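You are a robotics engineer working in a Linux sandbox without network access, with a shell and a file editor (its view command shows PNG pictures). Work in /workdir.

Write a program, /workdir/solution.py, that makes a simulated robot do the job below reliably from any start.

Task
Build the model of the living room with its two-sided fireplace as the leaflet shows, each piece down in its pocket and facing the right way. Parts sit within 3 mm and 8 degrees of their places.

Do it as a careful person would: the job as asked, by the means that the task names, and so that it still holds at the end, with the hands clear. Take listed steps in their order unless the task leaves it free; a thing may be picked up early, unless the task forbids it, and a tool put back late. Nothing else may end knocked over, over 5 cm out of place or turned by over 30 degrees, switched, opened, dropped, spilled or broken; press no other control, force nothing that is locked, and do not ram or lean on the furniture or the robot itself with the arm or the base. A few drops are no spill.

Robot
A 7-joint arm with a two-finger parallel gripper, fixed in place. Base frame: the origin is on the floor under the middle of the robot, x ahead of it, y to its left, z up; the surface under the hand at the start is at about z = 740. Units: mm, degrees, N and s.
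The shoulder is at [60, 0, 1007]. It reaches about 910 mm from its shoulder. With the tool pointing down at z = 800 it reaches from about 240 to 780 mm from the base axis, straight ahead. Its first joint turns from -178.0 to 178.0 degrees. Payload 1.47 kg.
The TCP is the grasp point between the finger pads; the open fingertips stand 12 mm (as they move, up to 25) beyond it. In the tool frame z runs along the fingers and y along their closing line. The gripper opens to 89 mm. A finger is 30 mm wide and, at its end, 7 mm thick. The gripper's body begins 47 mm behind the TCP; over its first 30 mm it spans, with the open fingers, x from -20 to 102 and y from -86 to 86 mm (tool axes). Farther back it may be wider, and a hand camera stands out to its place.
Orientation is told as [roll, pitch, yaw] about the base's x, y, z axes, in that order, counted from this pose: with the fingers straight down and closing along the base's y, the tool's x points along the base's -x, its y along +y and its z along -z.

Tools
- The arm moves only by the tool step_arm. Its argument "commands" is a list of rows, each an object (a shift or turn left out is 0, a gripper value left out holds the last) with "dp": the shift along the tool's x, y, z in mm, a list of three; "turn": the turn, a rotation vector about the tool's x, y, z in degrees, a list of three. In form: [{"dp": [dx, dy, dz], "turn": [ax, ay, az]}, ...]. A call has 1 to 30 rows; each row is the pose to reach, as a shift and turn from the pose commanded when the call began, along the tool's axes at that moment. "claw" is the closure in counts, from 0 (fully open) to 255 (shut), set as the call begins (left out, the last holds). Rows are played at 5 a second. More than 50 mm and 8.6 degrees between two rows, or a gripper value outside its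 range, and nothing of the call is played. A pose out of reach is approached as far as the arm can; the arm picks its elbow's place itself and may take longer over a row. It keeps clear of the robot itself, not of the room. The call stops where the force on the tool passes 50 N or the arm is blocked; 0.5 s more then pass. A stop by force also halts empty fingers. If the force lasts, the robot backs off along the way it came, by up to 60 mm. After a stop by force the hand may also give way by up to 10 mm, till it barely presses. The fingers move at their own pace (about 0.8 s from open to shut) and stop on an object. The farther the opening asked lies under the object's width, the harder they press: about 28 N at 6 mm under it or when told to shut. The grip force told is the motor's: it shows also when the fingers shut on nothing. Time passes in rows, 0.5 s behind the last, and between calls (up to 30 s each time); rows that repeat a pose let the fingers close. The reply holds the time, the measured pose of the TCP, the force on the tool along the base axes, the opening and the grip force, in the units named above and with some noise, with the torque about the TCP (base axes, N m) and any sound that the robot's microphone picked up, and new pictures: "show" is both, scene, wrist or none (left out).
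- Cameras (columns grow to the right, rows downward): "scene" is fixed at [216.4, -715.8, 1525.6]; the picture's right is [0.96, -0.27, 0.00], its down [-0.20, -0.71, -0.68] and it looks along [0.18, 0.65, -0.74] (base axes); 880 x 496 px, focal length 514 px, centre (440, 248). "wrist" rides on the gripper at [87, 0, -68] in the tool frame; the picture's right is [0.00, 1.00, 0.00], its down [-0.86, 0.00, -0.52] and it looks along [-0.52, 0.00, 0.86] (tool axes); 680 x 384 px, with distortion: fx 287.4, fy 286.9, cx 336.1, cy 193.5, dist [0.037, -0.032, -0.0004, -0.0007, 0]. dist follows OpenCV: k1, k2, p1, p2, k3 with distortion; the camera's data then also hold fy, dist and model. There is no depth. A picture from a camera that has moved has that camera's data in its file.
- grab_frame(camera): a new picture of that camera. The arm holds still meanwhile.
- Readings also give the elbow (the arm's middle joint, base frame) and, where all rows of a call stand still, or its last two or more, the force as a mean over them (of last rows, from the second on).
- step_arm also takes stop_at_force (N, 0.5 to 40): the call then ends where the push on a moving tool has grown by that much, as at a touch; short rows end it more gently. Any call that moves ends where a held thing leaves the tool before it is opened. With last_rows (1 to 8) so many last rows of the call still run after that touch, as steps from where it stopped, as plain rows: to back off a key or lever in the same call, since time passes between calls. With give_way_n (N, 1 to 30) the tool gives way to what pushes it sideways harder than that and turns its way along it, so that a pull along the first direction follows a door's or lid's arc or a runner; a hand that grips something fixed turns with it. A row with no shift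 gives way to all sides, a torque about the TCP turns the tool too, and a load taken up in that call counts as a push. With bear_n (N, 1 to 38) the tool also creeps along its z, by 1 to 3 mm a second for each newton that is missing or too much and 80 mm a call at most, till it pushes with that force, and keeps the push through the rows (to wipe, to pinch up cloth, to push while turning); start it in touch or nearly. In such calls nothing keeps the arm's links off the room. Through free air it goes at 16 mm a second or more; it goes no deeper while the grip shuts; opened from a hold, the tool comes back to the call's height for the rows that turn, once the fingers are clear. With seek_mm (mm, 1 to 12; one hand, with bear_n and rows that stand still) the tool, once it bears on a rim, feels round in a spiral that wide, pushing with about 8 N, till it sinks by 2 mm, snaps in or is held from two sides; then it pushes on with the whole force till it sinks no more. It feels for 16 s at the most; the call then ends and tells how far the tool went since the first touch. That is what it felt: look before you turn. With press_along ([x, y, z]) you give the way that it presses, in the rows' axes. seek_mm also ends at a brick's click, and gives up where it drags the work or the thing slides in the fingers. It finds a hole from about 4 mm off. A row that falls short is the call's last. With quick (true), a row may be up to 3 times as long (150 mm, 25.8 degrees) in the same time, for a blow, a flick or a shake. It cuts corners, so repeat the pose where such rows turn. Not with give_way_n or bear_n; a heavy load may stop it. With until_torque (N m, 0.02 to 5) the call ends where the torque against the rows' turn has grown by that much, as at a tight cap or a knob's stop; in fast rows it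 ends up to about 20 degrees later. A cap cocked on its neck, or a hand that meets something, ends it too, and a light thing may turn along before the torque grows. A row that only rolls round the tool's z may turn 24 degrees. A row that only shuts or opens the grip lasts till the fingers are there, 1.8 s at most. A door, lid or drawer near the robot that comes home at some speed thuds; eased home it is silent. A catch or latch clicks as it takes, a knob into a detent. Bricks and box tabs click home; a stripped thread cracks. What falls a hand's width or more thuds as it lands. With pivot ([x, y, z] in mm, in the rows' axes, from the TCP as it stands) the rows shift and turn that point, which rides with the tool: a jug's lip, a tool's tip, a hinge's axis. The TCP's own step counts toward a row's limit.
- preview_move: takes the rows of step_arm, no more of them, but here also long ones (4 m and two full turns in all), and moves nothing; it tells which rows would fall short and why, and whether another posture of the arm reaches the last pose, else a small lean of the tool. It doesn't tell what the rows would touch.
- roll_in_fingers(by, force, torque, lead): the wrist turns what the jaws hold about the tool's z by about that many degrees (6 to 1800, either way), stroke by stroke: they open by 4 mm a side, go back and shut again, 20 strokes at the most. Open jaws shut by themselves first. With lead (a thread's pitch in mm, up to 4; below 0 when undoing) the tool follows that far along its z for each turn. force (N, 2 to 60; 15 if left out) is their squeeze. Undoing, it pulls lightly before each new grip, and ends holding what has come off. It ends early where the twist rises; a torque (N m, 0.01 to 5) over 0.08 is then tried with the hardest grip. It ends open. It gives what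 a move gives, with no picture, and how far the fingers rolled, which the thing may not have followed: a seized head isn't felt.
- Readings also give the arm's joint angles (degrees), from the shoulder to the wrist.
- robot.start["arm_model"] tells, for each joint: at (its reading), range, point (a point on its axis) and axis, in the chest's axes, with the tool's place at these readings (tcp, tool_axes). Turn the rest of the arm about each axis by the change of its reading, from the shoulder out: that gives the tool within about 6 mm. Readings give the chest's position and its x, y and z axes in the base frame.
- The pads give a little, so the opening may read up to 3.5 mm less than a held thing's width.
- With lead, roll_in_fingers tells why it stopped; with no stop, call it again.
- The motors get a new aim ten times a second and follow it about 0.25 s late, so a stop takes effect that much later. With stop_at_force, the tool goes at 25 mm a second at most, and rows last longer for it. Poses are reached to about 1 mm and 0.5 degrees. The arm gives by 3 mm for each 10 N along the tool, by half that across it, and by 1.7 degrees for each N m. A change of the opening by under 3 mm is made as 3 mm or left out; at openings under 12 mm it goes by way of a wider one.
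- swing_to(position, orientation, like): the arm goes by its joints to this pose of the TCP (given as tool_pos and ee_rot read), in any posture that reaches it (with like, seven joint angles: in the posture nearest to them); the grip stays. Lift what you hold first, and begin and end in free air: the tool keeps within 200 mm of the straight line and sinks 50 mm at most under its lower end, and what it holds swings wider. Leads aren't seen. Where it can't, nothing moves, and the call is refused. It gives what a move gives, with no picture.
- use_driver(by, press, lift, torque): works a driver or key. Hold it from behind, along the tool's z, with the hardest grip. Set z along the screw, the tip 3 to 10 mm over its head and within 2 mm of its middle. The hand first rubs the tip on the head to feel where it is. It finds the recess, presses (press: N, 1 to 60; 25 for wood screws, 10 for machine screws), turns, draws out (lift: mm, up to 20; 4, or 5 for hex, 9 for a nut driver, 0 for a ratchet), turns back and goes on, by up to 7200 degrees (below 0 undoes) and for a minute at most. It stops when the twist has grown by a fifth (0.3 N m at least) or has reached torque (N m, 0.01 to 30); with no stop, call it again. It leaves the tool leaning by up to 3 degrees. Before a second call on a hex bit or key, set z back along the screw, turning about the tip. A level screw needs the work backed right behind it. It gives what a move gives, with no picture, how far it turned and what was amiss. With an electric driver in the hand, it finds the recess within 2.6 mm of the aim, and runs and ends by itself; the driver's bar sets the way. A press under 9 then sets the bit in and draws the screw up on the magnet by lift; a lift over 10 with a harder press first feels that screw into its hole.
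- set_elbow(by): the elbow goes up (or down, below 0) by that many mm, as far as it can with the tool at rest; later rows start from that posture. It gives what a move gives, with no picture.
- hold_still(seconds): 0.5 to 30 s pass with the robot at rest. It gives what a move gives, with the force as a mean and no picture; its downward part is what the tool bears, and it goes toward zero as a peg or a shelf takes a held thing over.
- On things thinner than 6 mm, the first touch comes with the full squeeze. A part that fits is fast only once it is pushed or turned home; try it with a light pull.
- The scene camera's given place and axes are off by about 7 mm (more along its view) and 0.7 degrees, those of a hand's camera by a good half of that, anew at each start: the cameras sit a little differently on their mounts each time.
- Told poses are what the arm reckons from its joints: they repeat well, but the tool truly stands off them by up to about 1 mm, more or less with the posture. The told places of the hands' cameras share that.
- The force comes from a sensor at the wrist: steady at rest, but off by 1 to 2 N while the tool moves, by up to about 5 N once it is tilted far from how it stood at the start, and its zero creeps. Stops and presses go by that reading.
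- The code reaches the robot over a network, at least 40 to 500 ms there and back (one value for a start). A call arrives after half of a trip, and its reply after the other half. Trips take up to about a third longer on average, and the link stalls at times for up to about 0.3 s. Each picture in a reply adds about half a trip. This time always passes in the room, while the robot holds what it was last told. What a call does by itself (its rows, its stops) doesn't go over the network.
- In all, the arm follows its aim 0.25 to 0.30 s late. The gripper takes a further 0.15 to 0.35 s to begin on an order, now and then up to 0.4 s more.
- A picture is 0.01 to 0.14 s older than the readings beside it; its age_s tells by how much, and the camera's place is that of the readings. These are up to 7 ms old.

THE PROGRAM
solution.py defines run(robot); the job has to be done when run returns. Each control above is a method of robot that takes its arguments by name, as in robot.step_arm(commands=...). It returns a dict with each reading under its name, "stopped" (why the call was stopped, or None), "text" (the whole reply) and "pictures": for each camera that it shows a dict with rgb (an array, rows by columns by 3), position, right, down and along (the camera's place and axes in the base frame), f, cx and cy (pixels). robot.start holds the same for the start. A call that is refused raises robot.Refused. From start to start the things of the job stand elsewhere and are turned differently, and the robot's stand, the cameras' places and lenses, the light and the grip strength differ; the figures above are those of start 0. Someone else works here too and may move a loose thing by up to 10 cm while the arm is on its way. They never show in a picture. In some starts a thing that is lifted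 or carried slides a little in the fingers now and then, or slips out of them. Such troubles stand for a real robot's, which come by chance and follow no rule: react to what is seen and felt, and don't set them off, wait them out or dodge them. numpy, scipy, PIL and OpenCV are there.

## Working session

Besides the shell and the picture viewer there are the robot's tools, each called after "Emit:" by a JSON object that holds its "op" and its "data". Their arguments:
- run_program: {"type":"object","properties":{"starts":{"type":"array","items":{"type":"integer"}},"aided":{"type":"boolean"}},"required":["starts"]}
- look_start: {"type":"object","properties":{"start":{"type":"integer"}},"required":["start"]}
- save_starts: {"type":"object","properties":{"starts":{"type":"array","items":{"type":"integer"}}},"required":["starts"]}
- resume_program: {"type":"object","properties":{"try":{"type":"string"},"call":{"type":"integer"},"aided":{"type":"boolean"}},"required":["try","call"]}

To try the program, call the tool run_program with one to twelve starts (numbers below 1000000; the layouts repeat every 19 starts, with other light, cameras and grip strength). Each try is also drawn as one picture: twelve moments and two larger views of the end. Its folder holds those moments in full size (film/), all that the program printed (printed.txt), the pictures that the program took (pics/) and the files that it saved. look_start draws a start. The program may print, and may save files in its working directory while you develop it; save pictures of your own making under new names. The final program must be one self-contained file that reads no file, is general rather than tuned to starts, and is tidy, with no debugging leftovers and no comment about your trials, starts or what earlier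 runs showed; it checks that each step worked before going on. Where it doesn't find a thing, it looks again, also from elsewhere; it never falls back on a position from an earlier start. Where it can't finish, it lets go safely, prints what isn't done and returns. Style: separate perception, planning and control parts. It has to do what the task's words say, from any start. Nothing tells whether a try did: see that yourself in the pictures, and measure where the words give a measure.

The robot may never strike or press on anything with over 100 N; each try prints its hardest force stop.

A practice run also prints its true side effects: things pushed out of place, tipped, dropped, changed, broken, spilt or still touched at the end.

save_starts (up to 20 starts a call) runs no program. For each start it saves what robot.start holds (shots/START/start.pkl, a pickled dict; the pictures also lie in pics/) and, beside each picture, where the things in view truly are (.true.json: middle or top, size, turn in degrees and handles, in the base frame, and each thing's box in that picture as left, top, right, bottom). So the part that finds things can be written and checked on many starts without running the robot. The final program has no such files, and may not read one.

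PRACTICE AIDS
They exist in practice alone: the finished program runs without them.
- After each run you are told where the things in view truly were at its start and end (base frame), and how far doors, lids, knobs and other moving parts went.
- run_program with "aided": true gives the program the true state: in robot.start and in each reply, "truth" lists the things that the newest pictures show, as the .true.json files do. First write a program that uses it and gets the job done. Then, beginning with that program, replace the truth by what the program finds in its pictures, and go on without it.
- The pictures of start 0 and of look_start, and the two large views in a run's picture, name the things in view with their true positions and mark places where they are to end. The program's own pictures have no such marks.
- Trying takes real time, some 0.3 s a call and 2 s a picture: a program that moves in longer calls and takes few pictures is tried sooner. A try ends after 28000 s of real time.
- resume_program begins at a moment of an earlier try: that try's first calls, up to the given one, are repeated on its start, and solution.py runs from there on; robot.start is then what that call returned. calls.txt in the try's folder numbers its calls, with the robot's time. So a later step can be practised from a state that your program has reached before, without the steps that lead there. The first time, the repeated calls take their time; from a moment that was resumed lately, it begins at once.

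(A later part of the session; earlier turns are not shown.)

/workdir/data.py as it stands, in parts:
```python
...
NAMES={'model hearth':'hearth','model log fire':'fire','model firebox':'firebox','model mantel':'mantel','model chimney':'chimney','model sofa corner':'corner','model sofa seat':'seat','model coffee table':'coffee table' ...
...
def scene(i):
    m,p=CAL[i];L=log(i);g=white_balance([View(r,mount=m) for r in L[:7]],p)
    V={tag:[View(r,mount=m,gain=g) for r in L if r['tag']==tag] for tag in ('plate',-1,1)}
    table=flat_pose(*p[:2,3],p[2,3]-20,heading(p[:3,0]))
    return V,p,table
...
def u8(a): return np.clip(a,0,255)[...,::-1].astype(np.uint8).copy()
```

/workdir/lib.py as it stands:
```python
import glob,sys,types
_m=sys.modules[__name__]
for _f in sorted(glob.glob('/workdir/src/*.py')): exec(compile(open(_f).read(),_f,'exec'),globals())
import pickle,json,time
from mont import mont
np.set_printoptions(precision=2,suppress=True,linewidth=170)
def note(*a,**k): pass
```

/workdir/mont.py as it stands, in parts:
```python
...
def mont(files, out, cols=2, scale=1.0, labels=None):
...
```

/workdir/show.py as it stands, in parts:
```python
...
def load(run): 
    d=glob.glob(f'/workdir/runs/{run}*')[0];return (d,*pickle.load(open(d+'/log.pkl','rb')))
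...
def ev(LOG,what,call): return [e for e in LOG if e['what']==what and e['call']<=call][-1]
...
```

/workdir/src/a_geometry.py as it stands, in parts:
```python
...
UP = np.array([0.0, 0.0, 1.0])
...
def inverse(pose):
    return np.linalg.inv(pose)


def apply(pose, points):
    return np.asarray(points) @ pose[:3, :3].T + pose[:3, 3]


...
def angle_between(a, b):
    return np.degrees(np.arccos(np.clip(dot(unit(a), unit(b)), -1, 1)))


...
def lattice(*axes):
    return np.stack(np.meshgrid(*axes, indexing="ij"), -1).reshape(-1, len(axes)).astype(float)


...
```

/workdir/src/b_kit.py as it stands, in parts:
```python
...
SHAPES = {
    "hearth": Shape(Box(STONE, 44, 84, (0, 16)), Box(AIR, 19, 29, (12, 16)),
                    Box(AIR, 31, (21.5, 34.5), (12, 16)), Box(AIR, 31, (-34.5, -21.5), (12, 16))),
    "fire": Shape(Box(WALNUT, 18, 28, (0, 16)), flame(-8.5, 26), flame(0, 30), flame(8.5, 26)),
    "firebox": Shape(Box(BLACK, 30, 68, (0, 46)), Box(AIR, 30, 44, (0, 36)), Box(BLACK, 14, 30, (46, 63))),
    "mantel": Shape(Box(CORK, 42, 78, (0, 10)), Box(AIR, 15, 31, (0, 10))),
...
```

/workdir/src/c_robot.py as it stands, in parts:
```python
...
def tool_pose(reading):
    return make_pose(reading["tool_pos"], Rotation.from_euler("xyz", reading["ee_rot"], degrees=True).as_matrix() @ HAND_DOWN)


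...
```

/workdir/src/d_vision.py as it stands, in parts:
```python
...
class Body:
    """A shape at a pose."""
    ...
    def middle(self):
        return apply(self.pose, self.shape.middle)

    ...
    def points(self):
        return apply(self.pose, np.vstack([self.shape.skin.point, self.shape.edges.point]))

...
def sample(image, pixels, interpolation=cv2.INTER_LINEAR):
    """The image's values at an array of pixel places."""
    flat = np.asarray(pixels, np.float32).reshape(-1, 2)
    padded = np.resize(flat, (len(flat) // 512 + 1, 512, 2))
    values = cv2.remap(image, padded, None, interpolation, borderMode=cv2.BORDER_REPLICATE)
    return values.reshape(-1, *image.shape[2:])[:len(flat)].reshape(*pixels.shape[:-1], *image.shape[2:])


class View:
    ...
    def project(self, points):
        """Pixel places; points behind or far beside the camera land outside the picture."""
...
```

View /workdir/runs/016_start9/film.png

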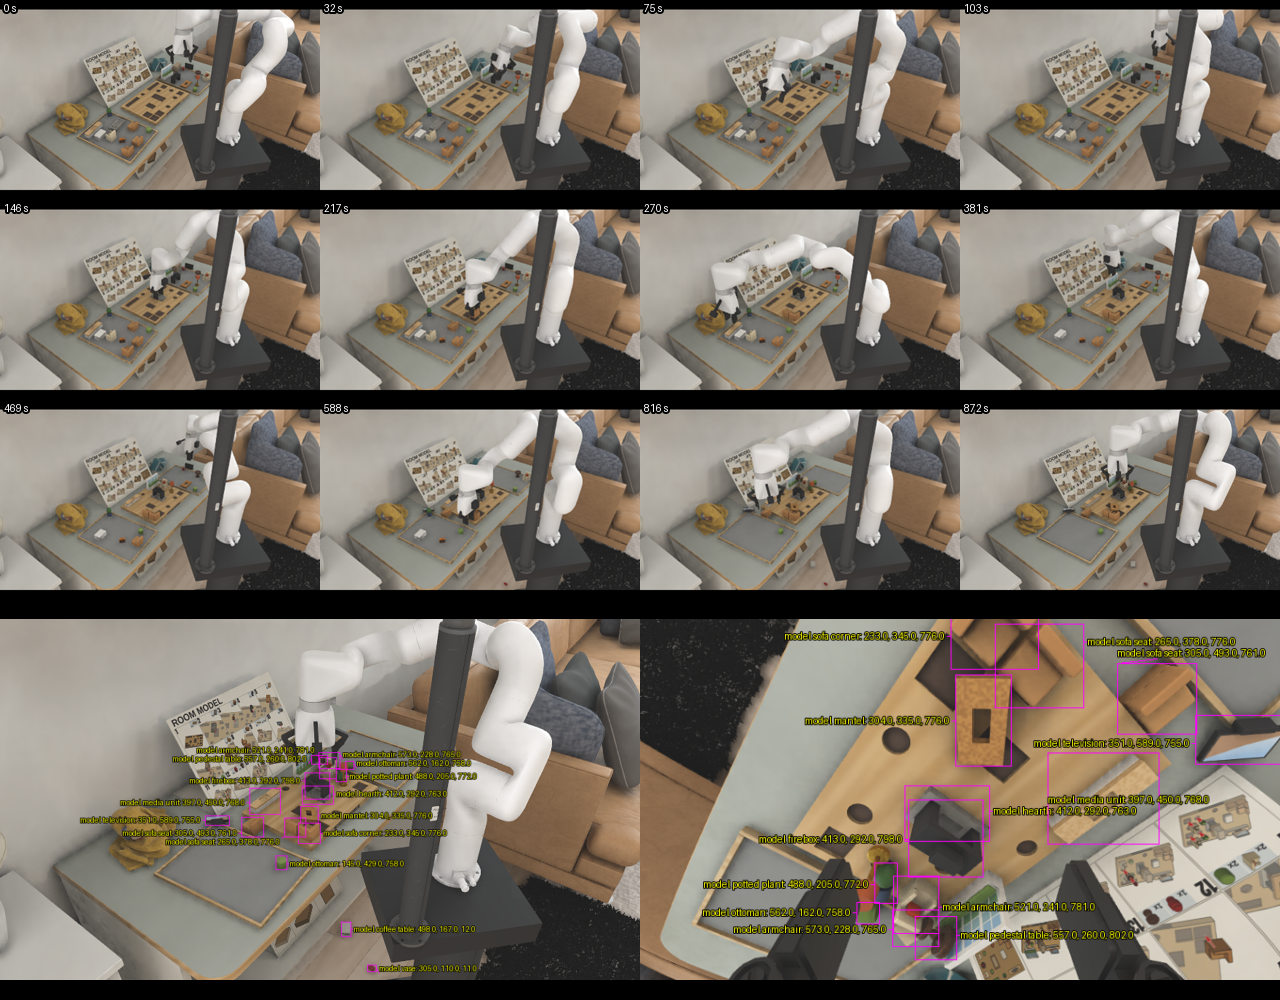

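```bash
cd /workdir && export OMP_NUM_THREADS=1 OPENBLAS_NUM_THREADS=1; for s in 0 5 9; do echo == $s; python3 show.py 016_start$s 0 999 closed held insert setback| cut -c1-190 | awk '/closed/{if(n++>6)next}1'; done
```

```text
== 0
34 closed kind=hearth width=44.00 want=44.00 off=[ 0.41  0.15  0.67 -0.23 -0.25 -0.07] marks=298
36 held kept=0.91 slid=0.91 by=[-0.    0.02 -0.   -0.01  0.06  0.03] moved=[-0.01  0.02  0.   -0.01  0.02  0.02]
38 held kept=0.93 slid=0.94 by=[ 0.01  0.04 -0.01 -0.02  0.06 -0.03] moved=[-0.01  0.04  0.   -0.02  0.02 -0.02]
41 insert kind=hearth first=3.20 left=-0.80 err=[ 0.34 -0.08  7.7   0.02  0.19  0.31] force=[-1.0, -2.2, 6.4]
51 closed kind=firebox width=68.00 want=68.00 off=[-0.12 -0.01  0.09  0.15 -0.08 -0.1 ] marks=111
53 held kept=0.80 slid=0.80 by=[-0.    0.01  0.01 -0.01  0.01 -0.02] moved=[-0.    0.01  0.   -0.01  0.   -0.02]
54 held kept=0.72 slid=0.72 by=[ 0.    0.01  0.01 -0.01  0.01  0.  ] moved=[-0.    0.01  0.   -0.01  0.   -0.  ]
57 insert kind=firebox first=-0.70 left=-0.70 err=[-0.35 -0.49  6.3  -0.05  0.46  0.11] force=[-0.1, -0.7, -0.3]
65 closed kind=corner width=42.00 want=42.00 off=[-0.34  0.15  0.54 -0.28  0.01  0.1 ] marks=133
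67 held kept=0.86 slid=0.86 by=[ 0.02  0.02  0.09 -0.03  0.06 -0.01] moved=[ 0.03  0.02  0.03 -0.02  0.01 -0.03]
70 held kept=0.88 slid=0.88 by=[ 0.01 -0.   -0.05  0.01  0.01 -0.04] moved=[-0.01 -0.   -0.03  0.01  0.   -0.03]
71 insert kind=corner first=0.30 left=0.30 err=[ 0.01 -0.4   8.2   0.28  0.31  0.13] force=[-0.1, -1.0, 0.2]
80 closed kind=seat width=42.00 want=42.00 off=[ 0.05  0.36 -0.27 -0.09 -0.23 -0.39] marks=164
82 held kept=0.78 slid=0.78 by=[ 0.02  0.06  0.11 -0.02  0.   -0.07] moved=[ 0.04  0.06  0.04 -0.01  0.   -0.06]
85 held kept=0.65 slid=0.65 by=[ 0.01 -0.01  0.01 -0.05 -0.01  0.08] moved=[ 0.01 -0.01  0.   -0.05 -0.    0.06]
86 insert kind=seat first=0.44 left=0.44 err=[-0.09  0.07  8.34  0.2   0.15  0.07] force=[0.4, -0.9, 0.5]
92 closed kind=media unit width=26.00 want=26.00 off=[-0.29  0.3  -0.15  0.05 -0.14 -0.1 ] marks=201
94 held kept=0.82 slid=0.82 by=[ 0.   -0.05  0.06 -0.01 -0.01  0.06] moved=[ 0.01 -0.05  0.02 -0.01 -0.    0.05]
96 held kept=0.84 slid=0.84 by=[-0.01  0.    0.02 -0.01 -0.    0.02] moved=[-0.    0.    0.   -0.01 -0.    0.02]
97 insert kind=media unit first=-0.20 left=-0.20 err=[ 0.    0.01  8.   -0.17 -0.25  0.2 ] force=[0.2, -0.8, 0.3]
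104 closed kind=armchair width=36.00 want=36.00 off=[ 0.36  0.24  0.2  -0.18  0.12  0.08] marks=177
107 held kept=0.81 slid=0.81 by=[-0.01 -0.06  0.01  0.04 -0.   -0.11] moved=[-0.01 -0.07  0.    0.04 -0.   -0.08]
110 held kept=0.83 slid=0.83 by=[-0.01 -0.    0.    0.03 -0.   -0.04] moved=[-0.01 -0.    0.    0.03 -0.   -0.04]
111 insert kind=armchair first=0.01 left=0.01 err=[-0.4   0.12  7.81 -0.2   0.27 -0.27] force=[0.2, -0.4, 0.0]
119 closed kind=window width=9.90 want=10.00 off=[ 0.03 -1.09  3.68  0.93 -0.01  0.28] marks=186
122 held kept=0.97 slid=0.97 by=[ 0.    0.03  0.17 -0.08  0.01 -0.08] moved=[ 0.01  0.06  0.02 -0.1  -0.   -0.09]
125 held kept=0.97 slid=0.97 by=[ 0.   -0.01  0.15 -0.01  0.01  0.01] moved=[ 0.01  0.02  0.01 -0.03 -0.    0.  ]
129 insert kind=window first=4.73 left=3.13 err=[0.16 0.26 7.93 0.04 0.19 0.09] force=[0.3, -1.0, -0.5]
131 held kept=0.97 slid=0.97 by=[-0.   -0.    0.14 -0.01  0.    0.01] moved=[ 0.01  0.03  0.02 -0.03 -0.   -0.  ]
136 insert kind=window first=2.43 left=0.23 err=[ 0.11 -0.11  8.03 -0.3   0.19  0.08] force=[-0.4, -1.1, 3.2]
== 5
31 closed kind=hearth width=44.00 want=44.00 off=[ 0.5   0.26  0.49 -0.23 -0.44  0.11] marks=306
33 held kept=0.89 slid=0.89 by=[ 0.    0.06  0.05 -0.    0.05 -0.  ] moved=[ 0.01  0.06  0.03  0.    0.02 -0.01]
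37 held kept=0.91 slid=0.91 by=[ 0.01  0.02 -0.01 -0.02  0.04 -0.03] moved=[ 0.    0.02 -0.   -0.01  0.01 -0.03]
43 insert kind=hearth first=3.20 left=-0.40 err=[ 0.12  0.15  7.9  -0.05 -0.05 -0.17] force=[0.1, 1.0, 2.7]
52 closed kind=firebox width=68.00 want=68.00 off=[-0.56  0.17  0.94 -0.02  0.28  0.14] marks=190
54 held kept=0.86 slid=0.86 by=[-0.    0.    0.04  0.01  0.01  0.  ] moved=[0.01 0.   0.02 0.01 0.   0.  ]
58 held kept=0.80 slid=0.80 by=[ 0.   -0.    0.01  0.01  0.02  0.  ] moved=[-0.   -0.    0.    0.01  0.01  0.  ]
63 insert kind=firebox first=2.89 left=1.49 err=[ 0.16  0.3   7.09 -0.08  0.23  0.11] force=[-0.1, 0.3, 0.1]
65 held kept=0.78 slid=0.78 by=[-0.    0.01  0.01 -0.01  0.02  0.02] moved=[-0.01  0.02  0.   -0.01  0.    0.02]
68 insert kind=firebox first=3.07 left=2.97 err=[ 0.37  0.03  6.97 -0.21 -0.25  0.21] force=[1.6, 0.4, 2.6]
70 held kept=0.78 slid=0.78 by=[-0.   -0.01  0.01 -0.    0.02 -0.01] moved=[-0.01 -0.01  0.   -0.    0.01 -0.  ]
75 insert kind=firebox first=3.42 left=3.32 err=[1.58 0.35 6.12 0.24 0.36 0.21] force=[0.8, 0.2, 2.7]
77 held kept=0.81 slid=0.81 by=[ 0.01  0.01  0.01 -0.    0.02  0.  ] moved=[-0.    0.    0.   -0.    0.01  0.  ]
81 insert kind=firebox first=1.93 left=-0.67 err=[-2.01 -0.14  6.93  0.05 -0.46  0.17] force=[2.1, 0.3, 2.9]
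87 closed kind=corner width=42.00 want=42.00 off=[-0.26  0.17 -0.01  0.01  0.36 -0.12] marks=181
89 held kept=0.83 slid=0.83 by=[ 0.01  0.02 -0.12  0.03  0.   -0.06] moved=[-0.02  0.02 -0.05  0.02 -0.   -0.05]
93 held kept=0.82 slid=0.82 by=[ 0.   -0.   -0.04  0.03 -0.   -0.06] moved=[-0.01 -0.01 -0.02  0.03 -0.   -0.05]
96 insert kind=corner first=4.34 left=-0.06 err=[ 0.43  0.03  8.24  0.09  0.05 -0.35] force=[1.0, 1.8, -0.3]
103 closed kind=seat width=42.00 want=42.00 off=[-0.25 -0.04 -0.25  0.04 -0.06 -0.43] marks=164
105 held kept=0.77 slid=0.77 by=[ 0.    0.09  0.05 -0.05 -0.    0.  ] moved=[ 0.02  0.09  0.02 -0.04  0.    0.  ]
107 held kept=0.68 slid=0.68 by=[-0.01 -0.06  0.   -0.03 -0.    0.08] moved=[-0.01 -0.05 -0.   -0.03 -0.    0.05]
108 insert kind=seat first=-0.16 left=-0.16 err=[-0.25 -0.38  7.84  0.14  0.32  0.12] force=[0.1, 0.2, 0.5]
115 closed kind=media unit width=26.00 want=26.00 off=[-0.88  0.11  0.24  0.36 -0.13  0.32] marks=212
117 held kept=0.87 slid=0.87 by=[ 0.01 -0.01 -0.01  0.   -0.02 -0.05] moved=[ 0.01 -0.01 -0.    0.   -0.   -0.04]
119 held kept=0.89 slid=0.89 by=[ 0.   -0.01  0.02 -0.    0.01  0.  ] moved=[ 0.   -0.01  0.01 -0.01  0.    0.  ]
120 insert kind=media unit first=-0.08 left=-0.08 err=[-0.21 -0.02  8.12 -0.28 -0.09 -0.01] force=[0.7, -0.3, 0.6]
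127 closed kind=armchair width=36.00 want=36.00 off=[-0.45  0.22 -0.37  0.   -0.02  0.11] marks=183
130 held kept=0.75 slid=0.75 by=[-0.01 -0.03  0.01 -0.03 -0.    0.06] moved=[-0.01 -0.03  0.   -0.02 -0.    0.04]
131 held kept=0.80 slid=0.79 by=[-0.01  0.   -0.02  0.01  0.   -0.03] moved=[-0.02  0.01 -0.01  0.    0.   -0.01]
132 insert kind=armchair first=-0.30 left=-0.30 err=[ 0.09 -0.35  8.   -0.09  0.02 -0.17] force=[0.9, 0.0, 0.3]
142 closed kind=window width=10.00 want=10.00 off=[-0.69  0.19  3.29 -0.16 -0.2   0.08] marks=178
144 held kept=0.77 slid=0.77 by=[-0.03  0.09  0.69 -0.01 -0.01 -0.05] moved=[-0.02  0.1   0.01 -0.02  0.   -0.08]
146 held kept=0.76 slid=0.77 by=[-0.02  0.07  0.66 -0.02 -0.01 -0.04] moved=[-0.02  0.05  0.01 -0.01  0.   -0.05]
147 insert kind=window first=-0.23 left=-0.23 err=[-0.35  0.02  8.77  0.12  0.13  0.2 ] force=[0.8, -0.3, 0.3]
== 9
31 closed kind=hearth width=44.00 want=44.00 off=[-0.44  0.19  0.28  0.26 -0.56 -0.05] marks=312
33 held kept=0.91 slid=0.92 by=[-0.03  0.04 -0.04  0.01  0.06 -0.01] moved=[-0.05  0.03 -0.02  0.01  0.02 -0.01]
36 held kept=0.93 slid=0.93 by=[-0.    0.04 -0.01 -0.    0.05 -0.01] moved=[-0.02  0.04 -0.   -0.    0.02 -0.01]
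37 insert kind=hearth first=-0.66 left=-0.66 err=[ 0.02 -0.05  8.24  0.16  0.16 -0.03] force=[0.1, -0.2, 0.7]
46 closed kind=firebox width=68.10 want=68.00 off=[ 0.57 -0.04  0.32  0.21  0.41 -0.12] marks=108
48 held kept=0.98 slid=0.98 by=[ 0.01  0.02 -0.02 -0.02 -0.    0.01] moved=[ 0.01  0.02 -0.01 -0.02  0.    0.01]
49 held kept=0.87 slid=0.87 by=[ 0.01 -0.01 -0.    0.    0.   -0.02] moved=[ 0.01 -0.01  0.    0.    0.   -0.01]
53 insert kind=firebox first=3.63 left=3.33 err=[-0.14 -0.29  6.73  0.13 -0.26  0.11] force=[-0.5, 0.9, 2.3]
55 held kept=0.86 slid=0.86 by=[ 0.01  0.01 -0.03 -0.01  0.01  0.03] moved=[-0.01  0.01 -0.02 -0.01  0.    0.02]
57 insert kind=firebox first=-0.82 left=-0.82 err=[-0.14  0.03  6.68  0.02  0.11  0.28] force=[-0.4, 0.1, 0.6]
63 closed kind=corner width=42.20 want=42.00 off=[-0.03  0.35 -0.1  -0.1  -0.03  0.  ] marks=176
65 held kept=0.81 slid=0.82 by=[ 0.02  0.04 -0.16  0.03 -0.   -0.07] moved=[-0.02  0.03 -0.06  0.02 -0.   -0.04]
69 held kept=0.75 slid=0.76 by=[ 0.01 -0.01 -0.06  0.01 -0.   -0.02] moved=[-0.   -0.01 -0.02  0.   -0.   -0.01]
70 insert kind=corner first=0.10 left=0.10 err=[ 0.26  0.02  7.7   0.1  -0.21 -0.22] force=[0.1, 0.3, 0.9]
76 closed kind=seat width=42.20 want=42.00 off=[ 0.09  0.26  0.3   0.02 -0.1  -0.23] marks=165
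78 held kept=0.79 slid=0.79 by=[ 0.01  0.09  0.01 -0.06 -0.    0.  ] moved=[ 0.02  0.09  0.   -0.06 -0.    0.  ]
79 held kept=0.68 slid=0.68 by=[ 0.01 -0.03 -0.13 -0.05 -0.01  0.06] moved=[-0.02 -0.03 -0.03 -0.05 -0.    0.04]
80 insert kind=seat first=0.21 left=0.21 err=[-0.08  0.2   7.71 -0.1   0.08  0.07] force=[0.0, 0.2, 0.7]
86 closed kind=media unit width=25.90 want=26.00 off=[ 0.24  0.05 -0.01  0.03 -0.03  0.05] marks=200
88 held kept=0.84 slid=0.84 by=[ 0.01 -0.04  0.03 -0.01 -0.01  0.02] moved=[ 0.02 -0.04  0.   -0.01 -0.    0.01]
90 held kept=0.89 slid=0.89 by=[ 0.01  0.02 -0.02 -0.01 -0.01 -0.01] moved=[ 0.01  0.02 -0.01 -0.01 -0.   -0.01]
91 insert kind=media unit first=-0.27 left=-0.27 err=[-0.48  0.37  7.83 -0.   -0.07 -0.15] force=[0.3, -0.2, 0.6]
98 closed kind=armchair width=35.90 want=36.00 off=[-0.23  0.2   0.66  0.31 -0.12 -0.15] marks=189
101 held kept=0.75 slid=0.75 by=[-0.01 -0.01  0.05  0.   -0.   -0.08] moved=[-0.01 -0.01  0.01  0.   -0.   -0.05]
103 held kept=0.81 slid=0.81 by=[-0.01  0.    0.04  0.01 -0.   -0.06] moved=[-0.    0.    0.02  0.01 -0.   -0.04]
107 insert kind=armchair first=0.15 left=0.15 err=[-0.36 -0.13  8.15 -0.31  0.09 -0.1 ] force=[0.3, -0.2, 1.0]
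115 closed kind=window width=10.00 want=10.00 off=[ 0.14  1.08  2.92 -0.52  0.14 -0.45] marks=187
117 held kept=0.97 slid=0.97 by=[ 0.   -0.01  0.19  0.01  0.    0.06] moved=[ 0.01 -0.05  0.02  0.02 -0.    0.08]
120 held kept=0.97 slid=0.97 by=[ 0.01 -0.    0.15  0.01  0.01 -0.01] moved=[ 0.01 -0.03  0.01  0.02 -0.    0.  ]
123 insert kind=window first=3.36 left=0.06 err=[-0.28 -0.48  7.76  0.17 -0.01 -0.11] force=[0.1, 0.4, 3.8]
```

```bash
cd /workdir && export OMP_NUM_THREADS=1 OPENBLAS_NUM_THREADS=1 && cat > t.py <<'E'
from data import *
ims=[]
for i in range(19):
    V,p,table=scene(i);xs=np.arange(-760,760,3.4);ys=np.arange(330,-330,-3.4)
    g=apply(table,lattice(ys,xs,[0])[:,[1,0,2]]);A=[]
    for v in V[-1]+V[1]+V['plate']:
        px=v.project(g);c=sample(v.image,px);c[sample(v.open_mask,px,cv2.INTER_NEAREST)==0]=np.nan;A.append(c)
    import warnings;warnings.simplefilter('ignore')
    im=u8(np.nan_to_num(np.nanmedian(A,0)).reshape(len(ys),len(xs),3))
    cv2.rectangle(im,(int((760-550)/3.4),int((330-170)/3.4)),(int((760+550)/3.4),int((330+200)/3.4)),(0,255,0),1);ims.append(im)
mont(ims,'v/a.png',3)
E
python3 t.py
```

```text
(no output)
```

View /workdir/v/a.png

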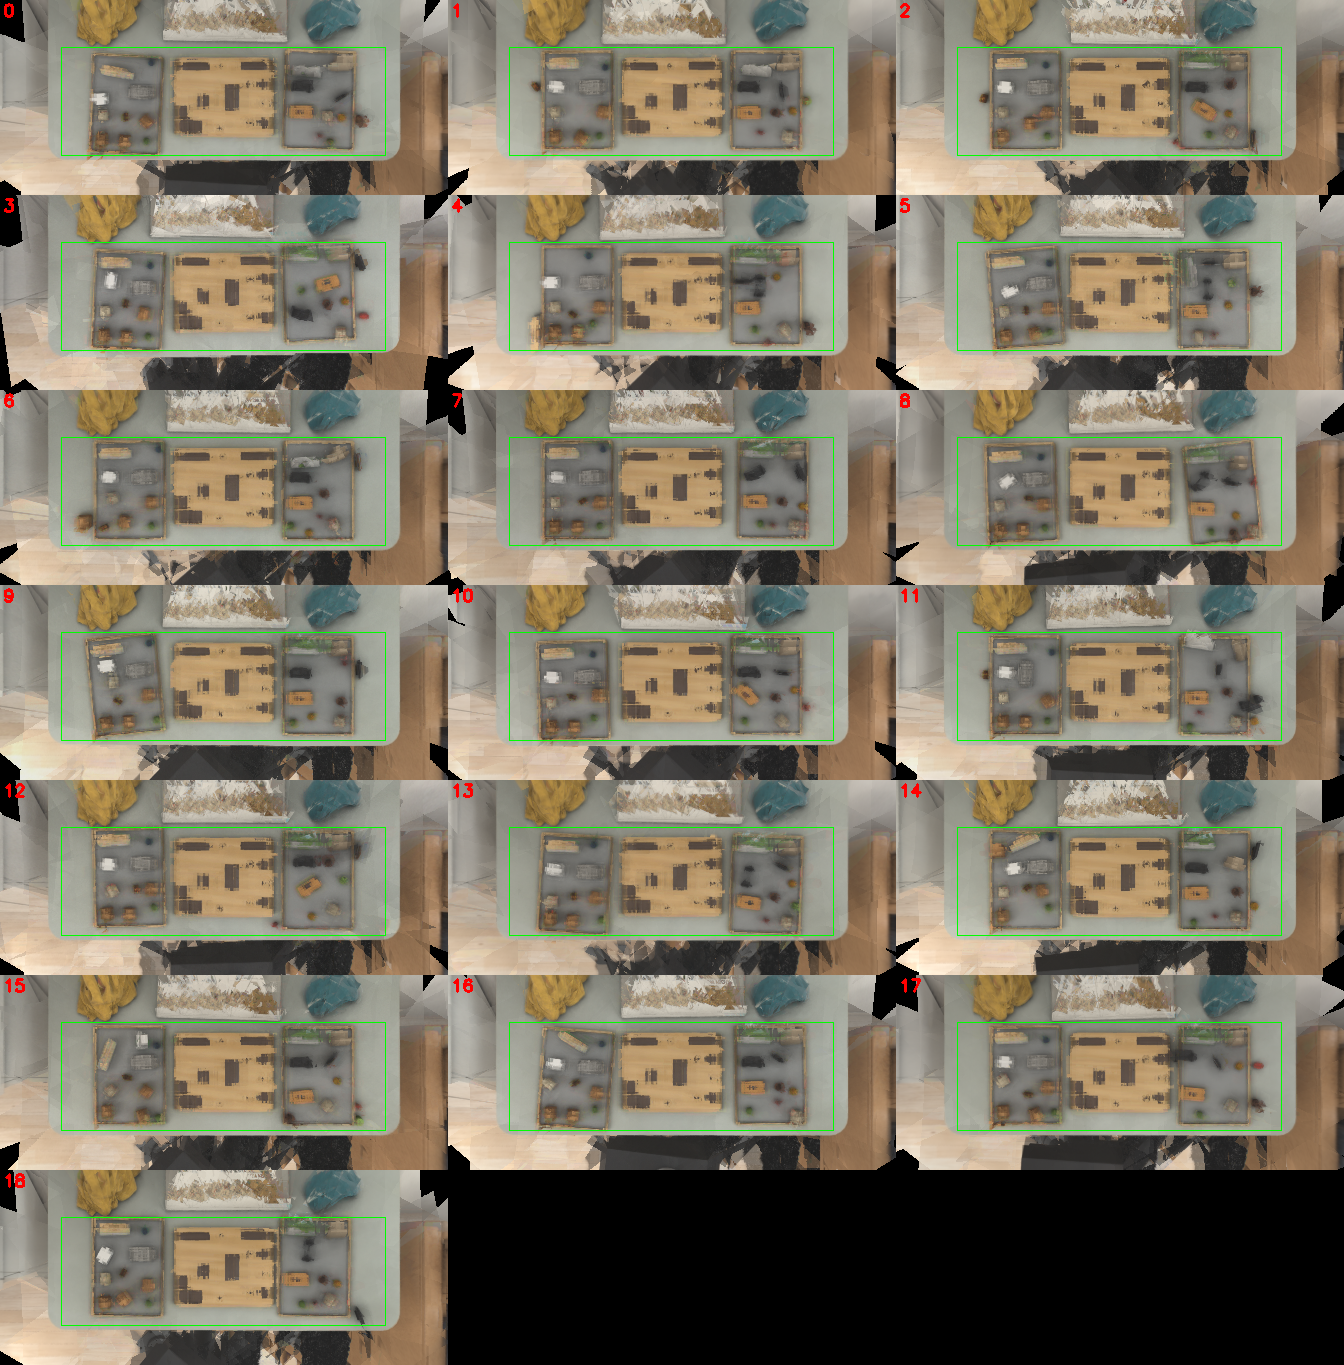

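```bash
cd /workdir && export OMP_NUM_THREADS=1 OPENBLAS_NUM_THREADS=1 && cat > t.py <<'E'
from show import *
from data import NAMES
for r in ('016_start9','016_start0','016_start5'):
    d,LOG,CALLS,st=load(r);table=ev(LOG,'stock',100)['table'];print(r)
    T={}
    for n,kw,s in CALLS[-60:]:
        tr=s.get('truth') or []
        for t in (tr if isinstance(tr,list) else sum(tr.values(),[])): T[(t['name'],tuple(np.round(np.array(t['centre'])/6)))]=t
    for k,(n,kw,s) in enumerate(CALLS):
        if kw.get('claw')==0 and len(kw['commands'])==4 and k>120:
            e=ev(LOG,'closed',k);q=inverse(table)@tool_pose(s)@e['grip'];b=Body(SHAPES[e['kind']],q)
            print(' ',k,e['kind'],b.middle.round(0),'low',b.points[:,2].min().round(0),'tilt',angle_between(q[:3,2],UP).round(0),'->',[(apply(inverse(table),t['centre']).round(0).tolist(),t['tilt']) for t in T.values() if NAMES.get(t['name'])==e['kind']])
print({t['name'] for t in T.values()})
E
python3 t.py
```

```text
016_start9
  134 chimney [-170. -100.  115.] low 76.0 tilt 40.0 -> [([-327.0, -433.0, -724.0], 90)]
  142 lamp [117. -32.  79.] low 42.0 tilt 1.0 -> []
  153 television [-185.  103.   83.] low 59.0 tilt 15.0 -> [([-230.0, 162.0, 15.0], 111)]
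  162 vase [  -0. -129.   74.] low 59.0 tilt 40.0 -> []
  171 seat [-178.   54.   96.] low 64.0 tilt 30.0 -> [([-193.0, 62.0, 21.0], 0), ([-138.0, -46.0, 36.0], 0)]
  180 mantel [-10. -11. 135.] low 110.0 tilt 30.0 -> [([-80.0, -48.0, 36.0], 166)]
  192 armchair [208.  17.  98.] low 63.0 tilt 40.0 -> [([138.0, 42.0, 41.0], 0), ([191.0, 69.0, 28.0], 104), ([184.0, 70.0, 25.0], 111)]
  201 plant [182.  42. 115.] low 87.0 tilt 40.0 -> []
  212 pedestal [147.  65. 109.] low 89.0 tilt 0.0 -> [([393.0, -61.0, 25.0], 0), ([394.0, -62.0, 37.0], 0), ([148.0, 66.0, 109.0], 0), ([150.0, 81.0, 62.0], 82)]
  224 coffee table [ 147. -130.   68.] low 41.0 tilt 40.0 -> [([-395.0, 50.0, 17.0], 0), ([-395.0, 50.0, 28.0], 0), ([148.0, -129.0, 69.0], 40), ([175.0, -26.0, -728.0], 180)]
  235 ottoman [204.  72. 112.] low 94.0 tilt 30.0 -> [([-259.0, -97.0, 18.0], 0), ([233.0, -131.0, 18.0], 0), ([232.0, -132.0, 29.0], 0), ([204.0, 73.0, 112.0], 30), ([224.0, 16.0, 18.0], 90)]
  244 fire [ -99. -127.   96.] low 75.0 tilt 40.0 -> [([-357.0, -62.0, 20.0], 0), ([-357.0, -62.0, 32.0], 0), ([-99.0, -126.0, 96.0], 40), ([-945.0, -263.0, -726.0], 123), ([-900.0, -260.0, -725.0], 0)]
016_start0
  147 ottoman [181. -32.  60.] low 42.0 tilt 30.0 -> [([185.0, -106.0, 13.0], 90), ([360.0, -147.0, 18.0], 0), ([360.0, -147.0, 31.0], 0), ([-183.0, -73.0, 111.0], 30), ([-243.0, 66.0, 19.0], 90), ([-235.0, 102.0, 19.0], 90)]
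  155 armchair [-109. -119.  105.] low 79.0 tilt 1.0 -> [([137.0, 42.0, 41.0], 0), ([-65.0, -182.0, 17.0], 148)]
  164 vase [194. -59.  56.] low 42.0 tilt 0.0 -> []
  173 lamp [-204.  -47.   72.] low 33.0 tilt 14.0 -> []
  183 coffee table [-129. -127.  105.] low 93.0 tilt 0.0 -> [([-237.0, -160.0, 27.0], 91), ([-238.0, -163.0, 27.0], 92)]
  192 mantel [  47. -117.   47.] low 41.0 tilt 0.0 -> [([47.0, -116.0, 25.0], 0)]
  201 seat [161.  59. 112.] low 91.0 tilt 0.0 -> [([-138.0, -46.0, 36.0], 0), ([289.0, 119.0, 26.0], 90)]
  209 plant [ 173. -124.   66.] low 38.0 tilt 41.0 -> []
  218 pedestal [201. -97. 102.] low 78.0 tilt 30.0 -> [([457.0, -72.0, 20.0], 0), ([457.0, -72.0, 32.0], 0), ([201.0, -97.0, 102.0], 31), ([314.0, -105.0, 25.0], 180), ([297.0, -83.0, 25.0], 180)]
  226 chimney [-193.   14.   73.] low 37.0 tilt 30.0 -> [([395.0, 105.0, 28.0], 0), ([395.0, 105.0, 40.0], 0), ([-193.0, 14.0, 75.0], 30), ([-197.0, 42.0, 24.0], 69)]
  235 fire [216.  -2.  46.] low 31.0 tilt 0.0 -> [([-334.0, -66.0, 20.0], 0), ([-334.0, -66.0, 33.0], 0), ([216.0, -2.0, 47.0], 0), ([235.0, -3.0, 19.0], 90)]
  243 television [-138. -105.  116.] low 90.0 tilt 30.0 -> [([396.0, 2.0, 28.0], 0), ([396.0, 2.0, 39.0], 0), ([-138.0, -104.0, 117.0], 30), ([-150.0, -145.0, 34.0], 96)]
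  252 ottoman [-184.  -73.  110.] low 93.0 tilt 30.0 -> [([185.0, -106.0, 13.0], 90), ([360.0, -147.0, 18.0], 0), ([360.0, -147.0, 31.0], 0), ([-183.0, -73.0, 111.0], 30), ([-243.0, 66.0, 19.0], 90), ([-235.0, 102.0, 19.0], 90)]
016_start5
  158 coffee table [202.  -0.  53.] low 40.0 tilt 0.0 -> [([206.0, -0.0, 23.0], 13)]
  167 vase [137. -73.  55.] low 39.0 tilt 40.0 -> []
  176 fire [ -83. -116.   89.] low 69.0 tilt 40.0 -> [([-103.0, -51.0, 29.0], 90)]
  185 television [-181.  -40.  107.] low 78.0 tilt 40.0 -> [([-177.0, -41.0, 22.0], 46)]
  194 chimney [-25. -13. 120.] low 84.0 tilt 30.0 -> [([-57.0, -97.0, 36.0], 90)]
  202 armchair [187. -52.  93.] low 57.0 tilt 39.0 -> [([137.0, 43.0, 41.0], 0), ([264.0, -125.0, 24.0], 90), ([255.0, -135.0, 24.0], 90)]
  210 mantel [-107.   27.   70.] low 38.0 tilt 40.0 -> [([-122.0, 32.0, 25.0], 0)]
  218 ottoman [ 67.  24. 105.] low 90.0 tilt 15.0 -> [([47.0, -85.0, 34.0], 90), ([27.0, 171.0, 13.0], 180)]
  227 ottoman [  59. -110.   58.] low 43.0 tilt 15.0 -> [([47.0, -85.0, 34.0], 90), ([27.0, 171.0, 13.0], 180)]
  236 pedestal [ -3.  22. 134.] low 110.0 tilt 39.0 -> [([452.0, 2.0, 20.0], 0), ([453.0, 3.0, 32.0], 0), ([-4.0, 23.0, 134.0], 39), ([-66.0, -15.0, 33.0], 75), ([-61.0, -9.0, 32.0], 79)]
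  245 plant [-142.   32.   79.] low 52.0 tilt 0.0 -> []
  256 seat [-134.  -28.  102.] low 75.0 tilt 15.0 -> [([-291.0, -135.0, 26.0], 0), ([-138.0, -45.0, 36.0], 0), ([-290.0, -135.0, 38.0], 0), ([-135.0, -28.0, 102.0], 15), ([-83.0, -15.0, 49.0], 90)]
  265 lamp [-145. -105.  116.] low 77.0 tilt 16.0 -> []
{'model chimney', 'model mantel', 'model coffee table', 'model ottoman', 'model sofa seat', 'model pedestal table', 'model media unit', 'model sofa corner', 'model firebox', 'model armchair', 'model hearth', 'model television', 'model log fire'}
```

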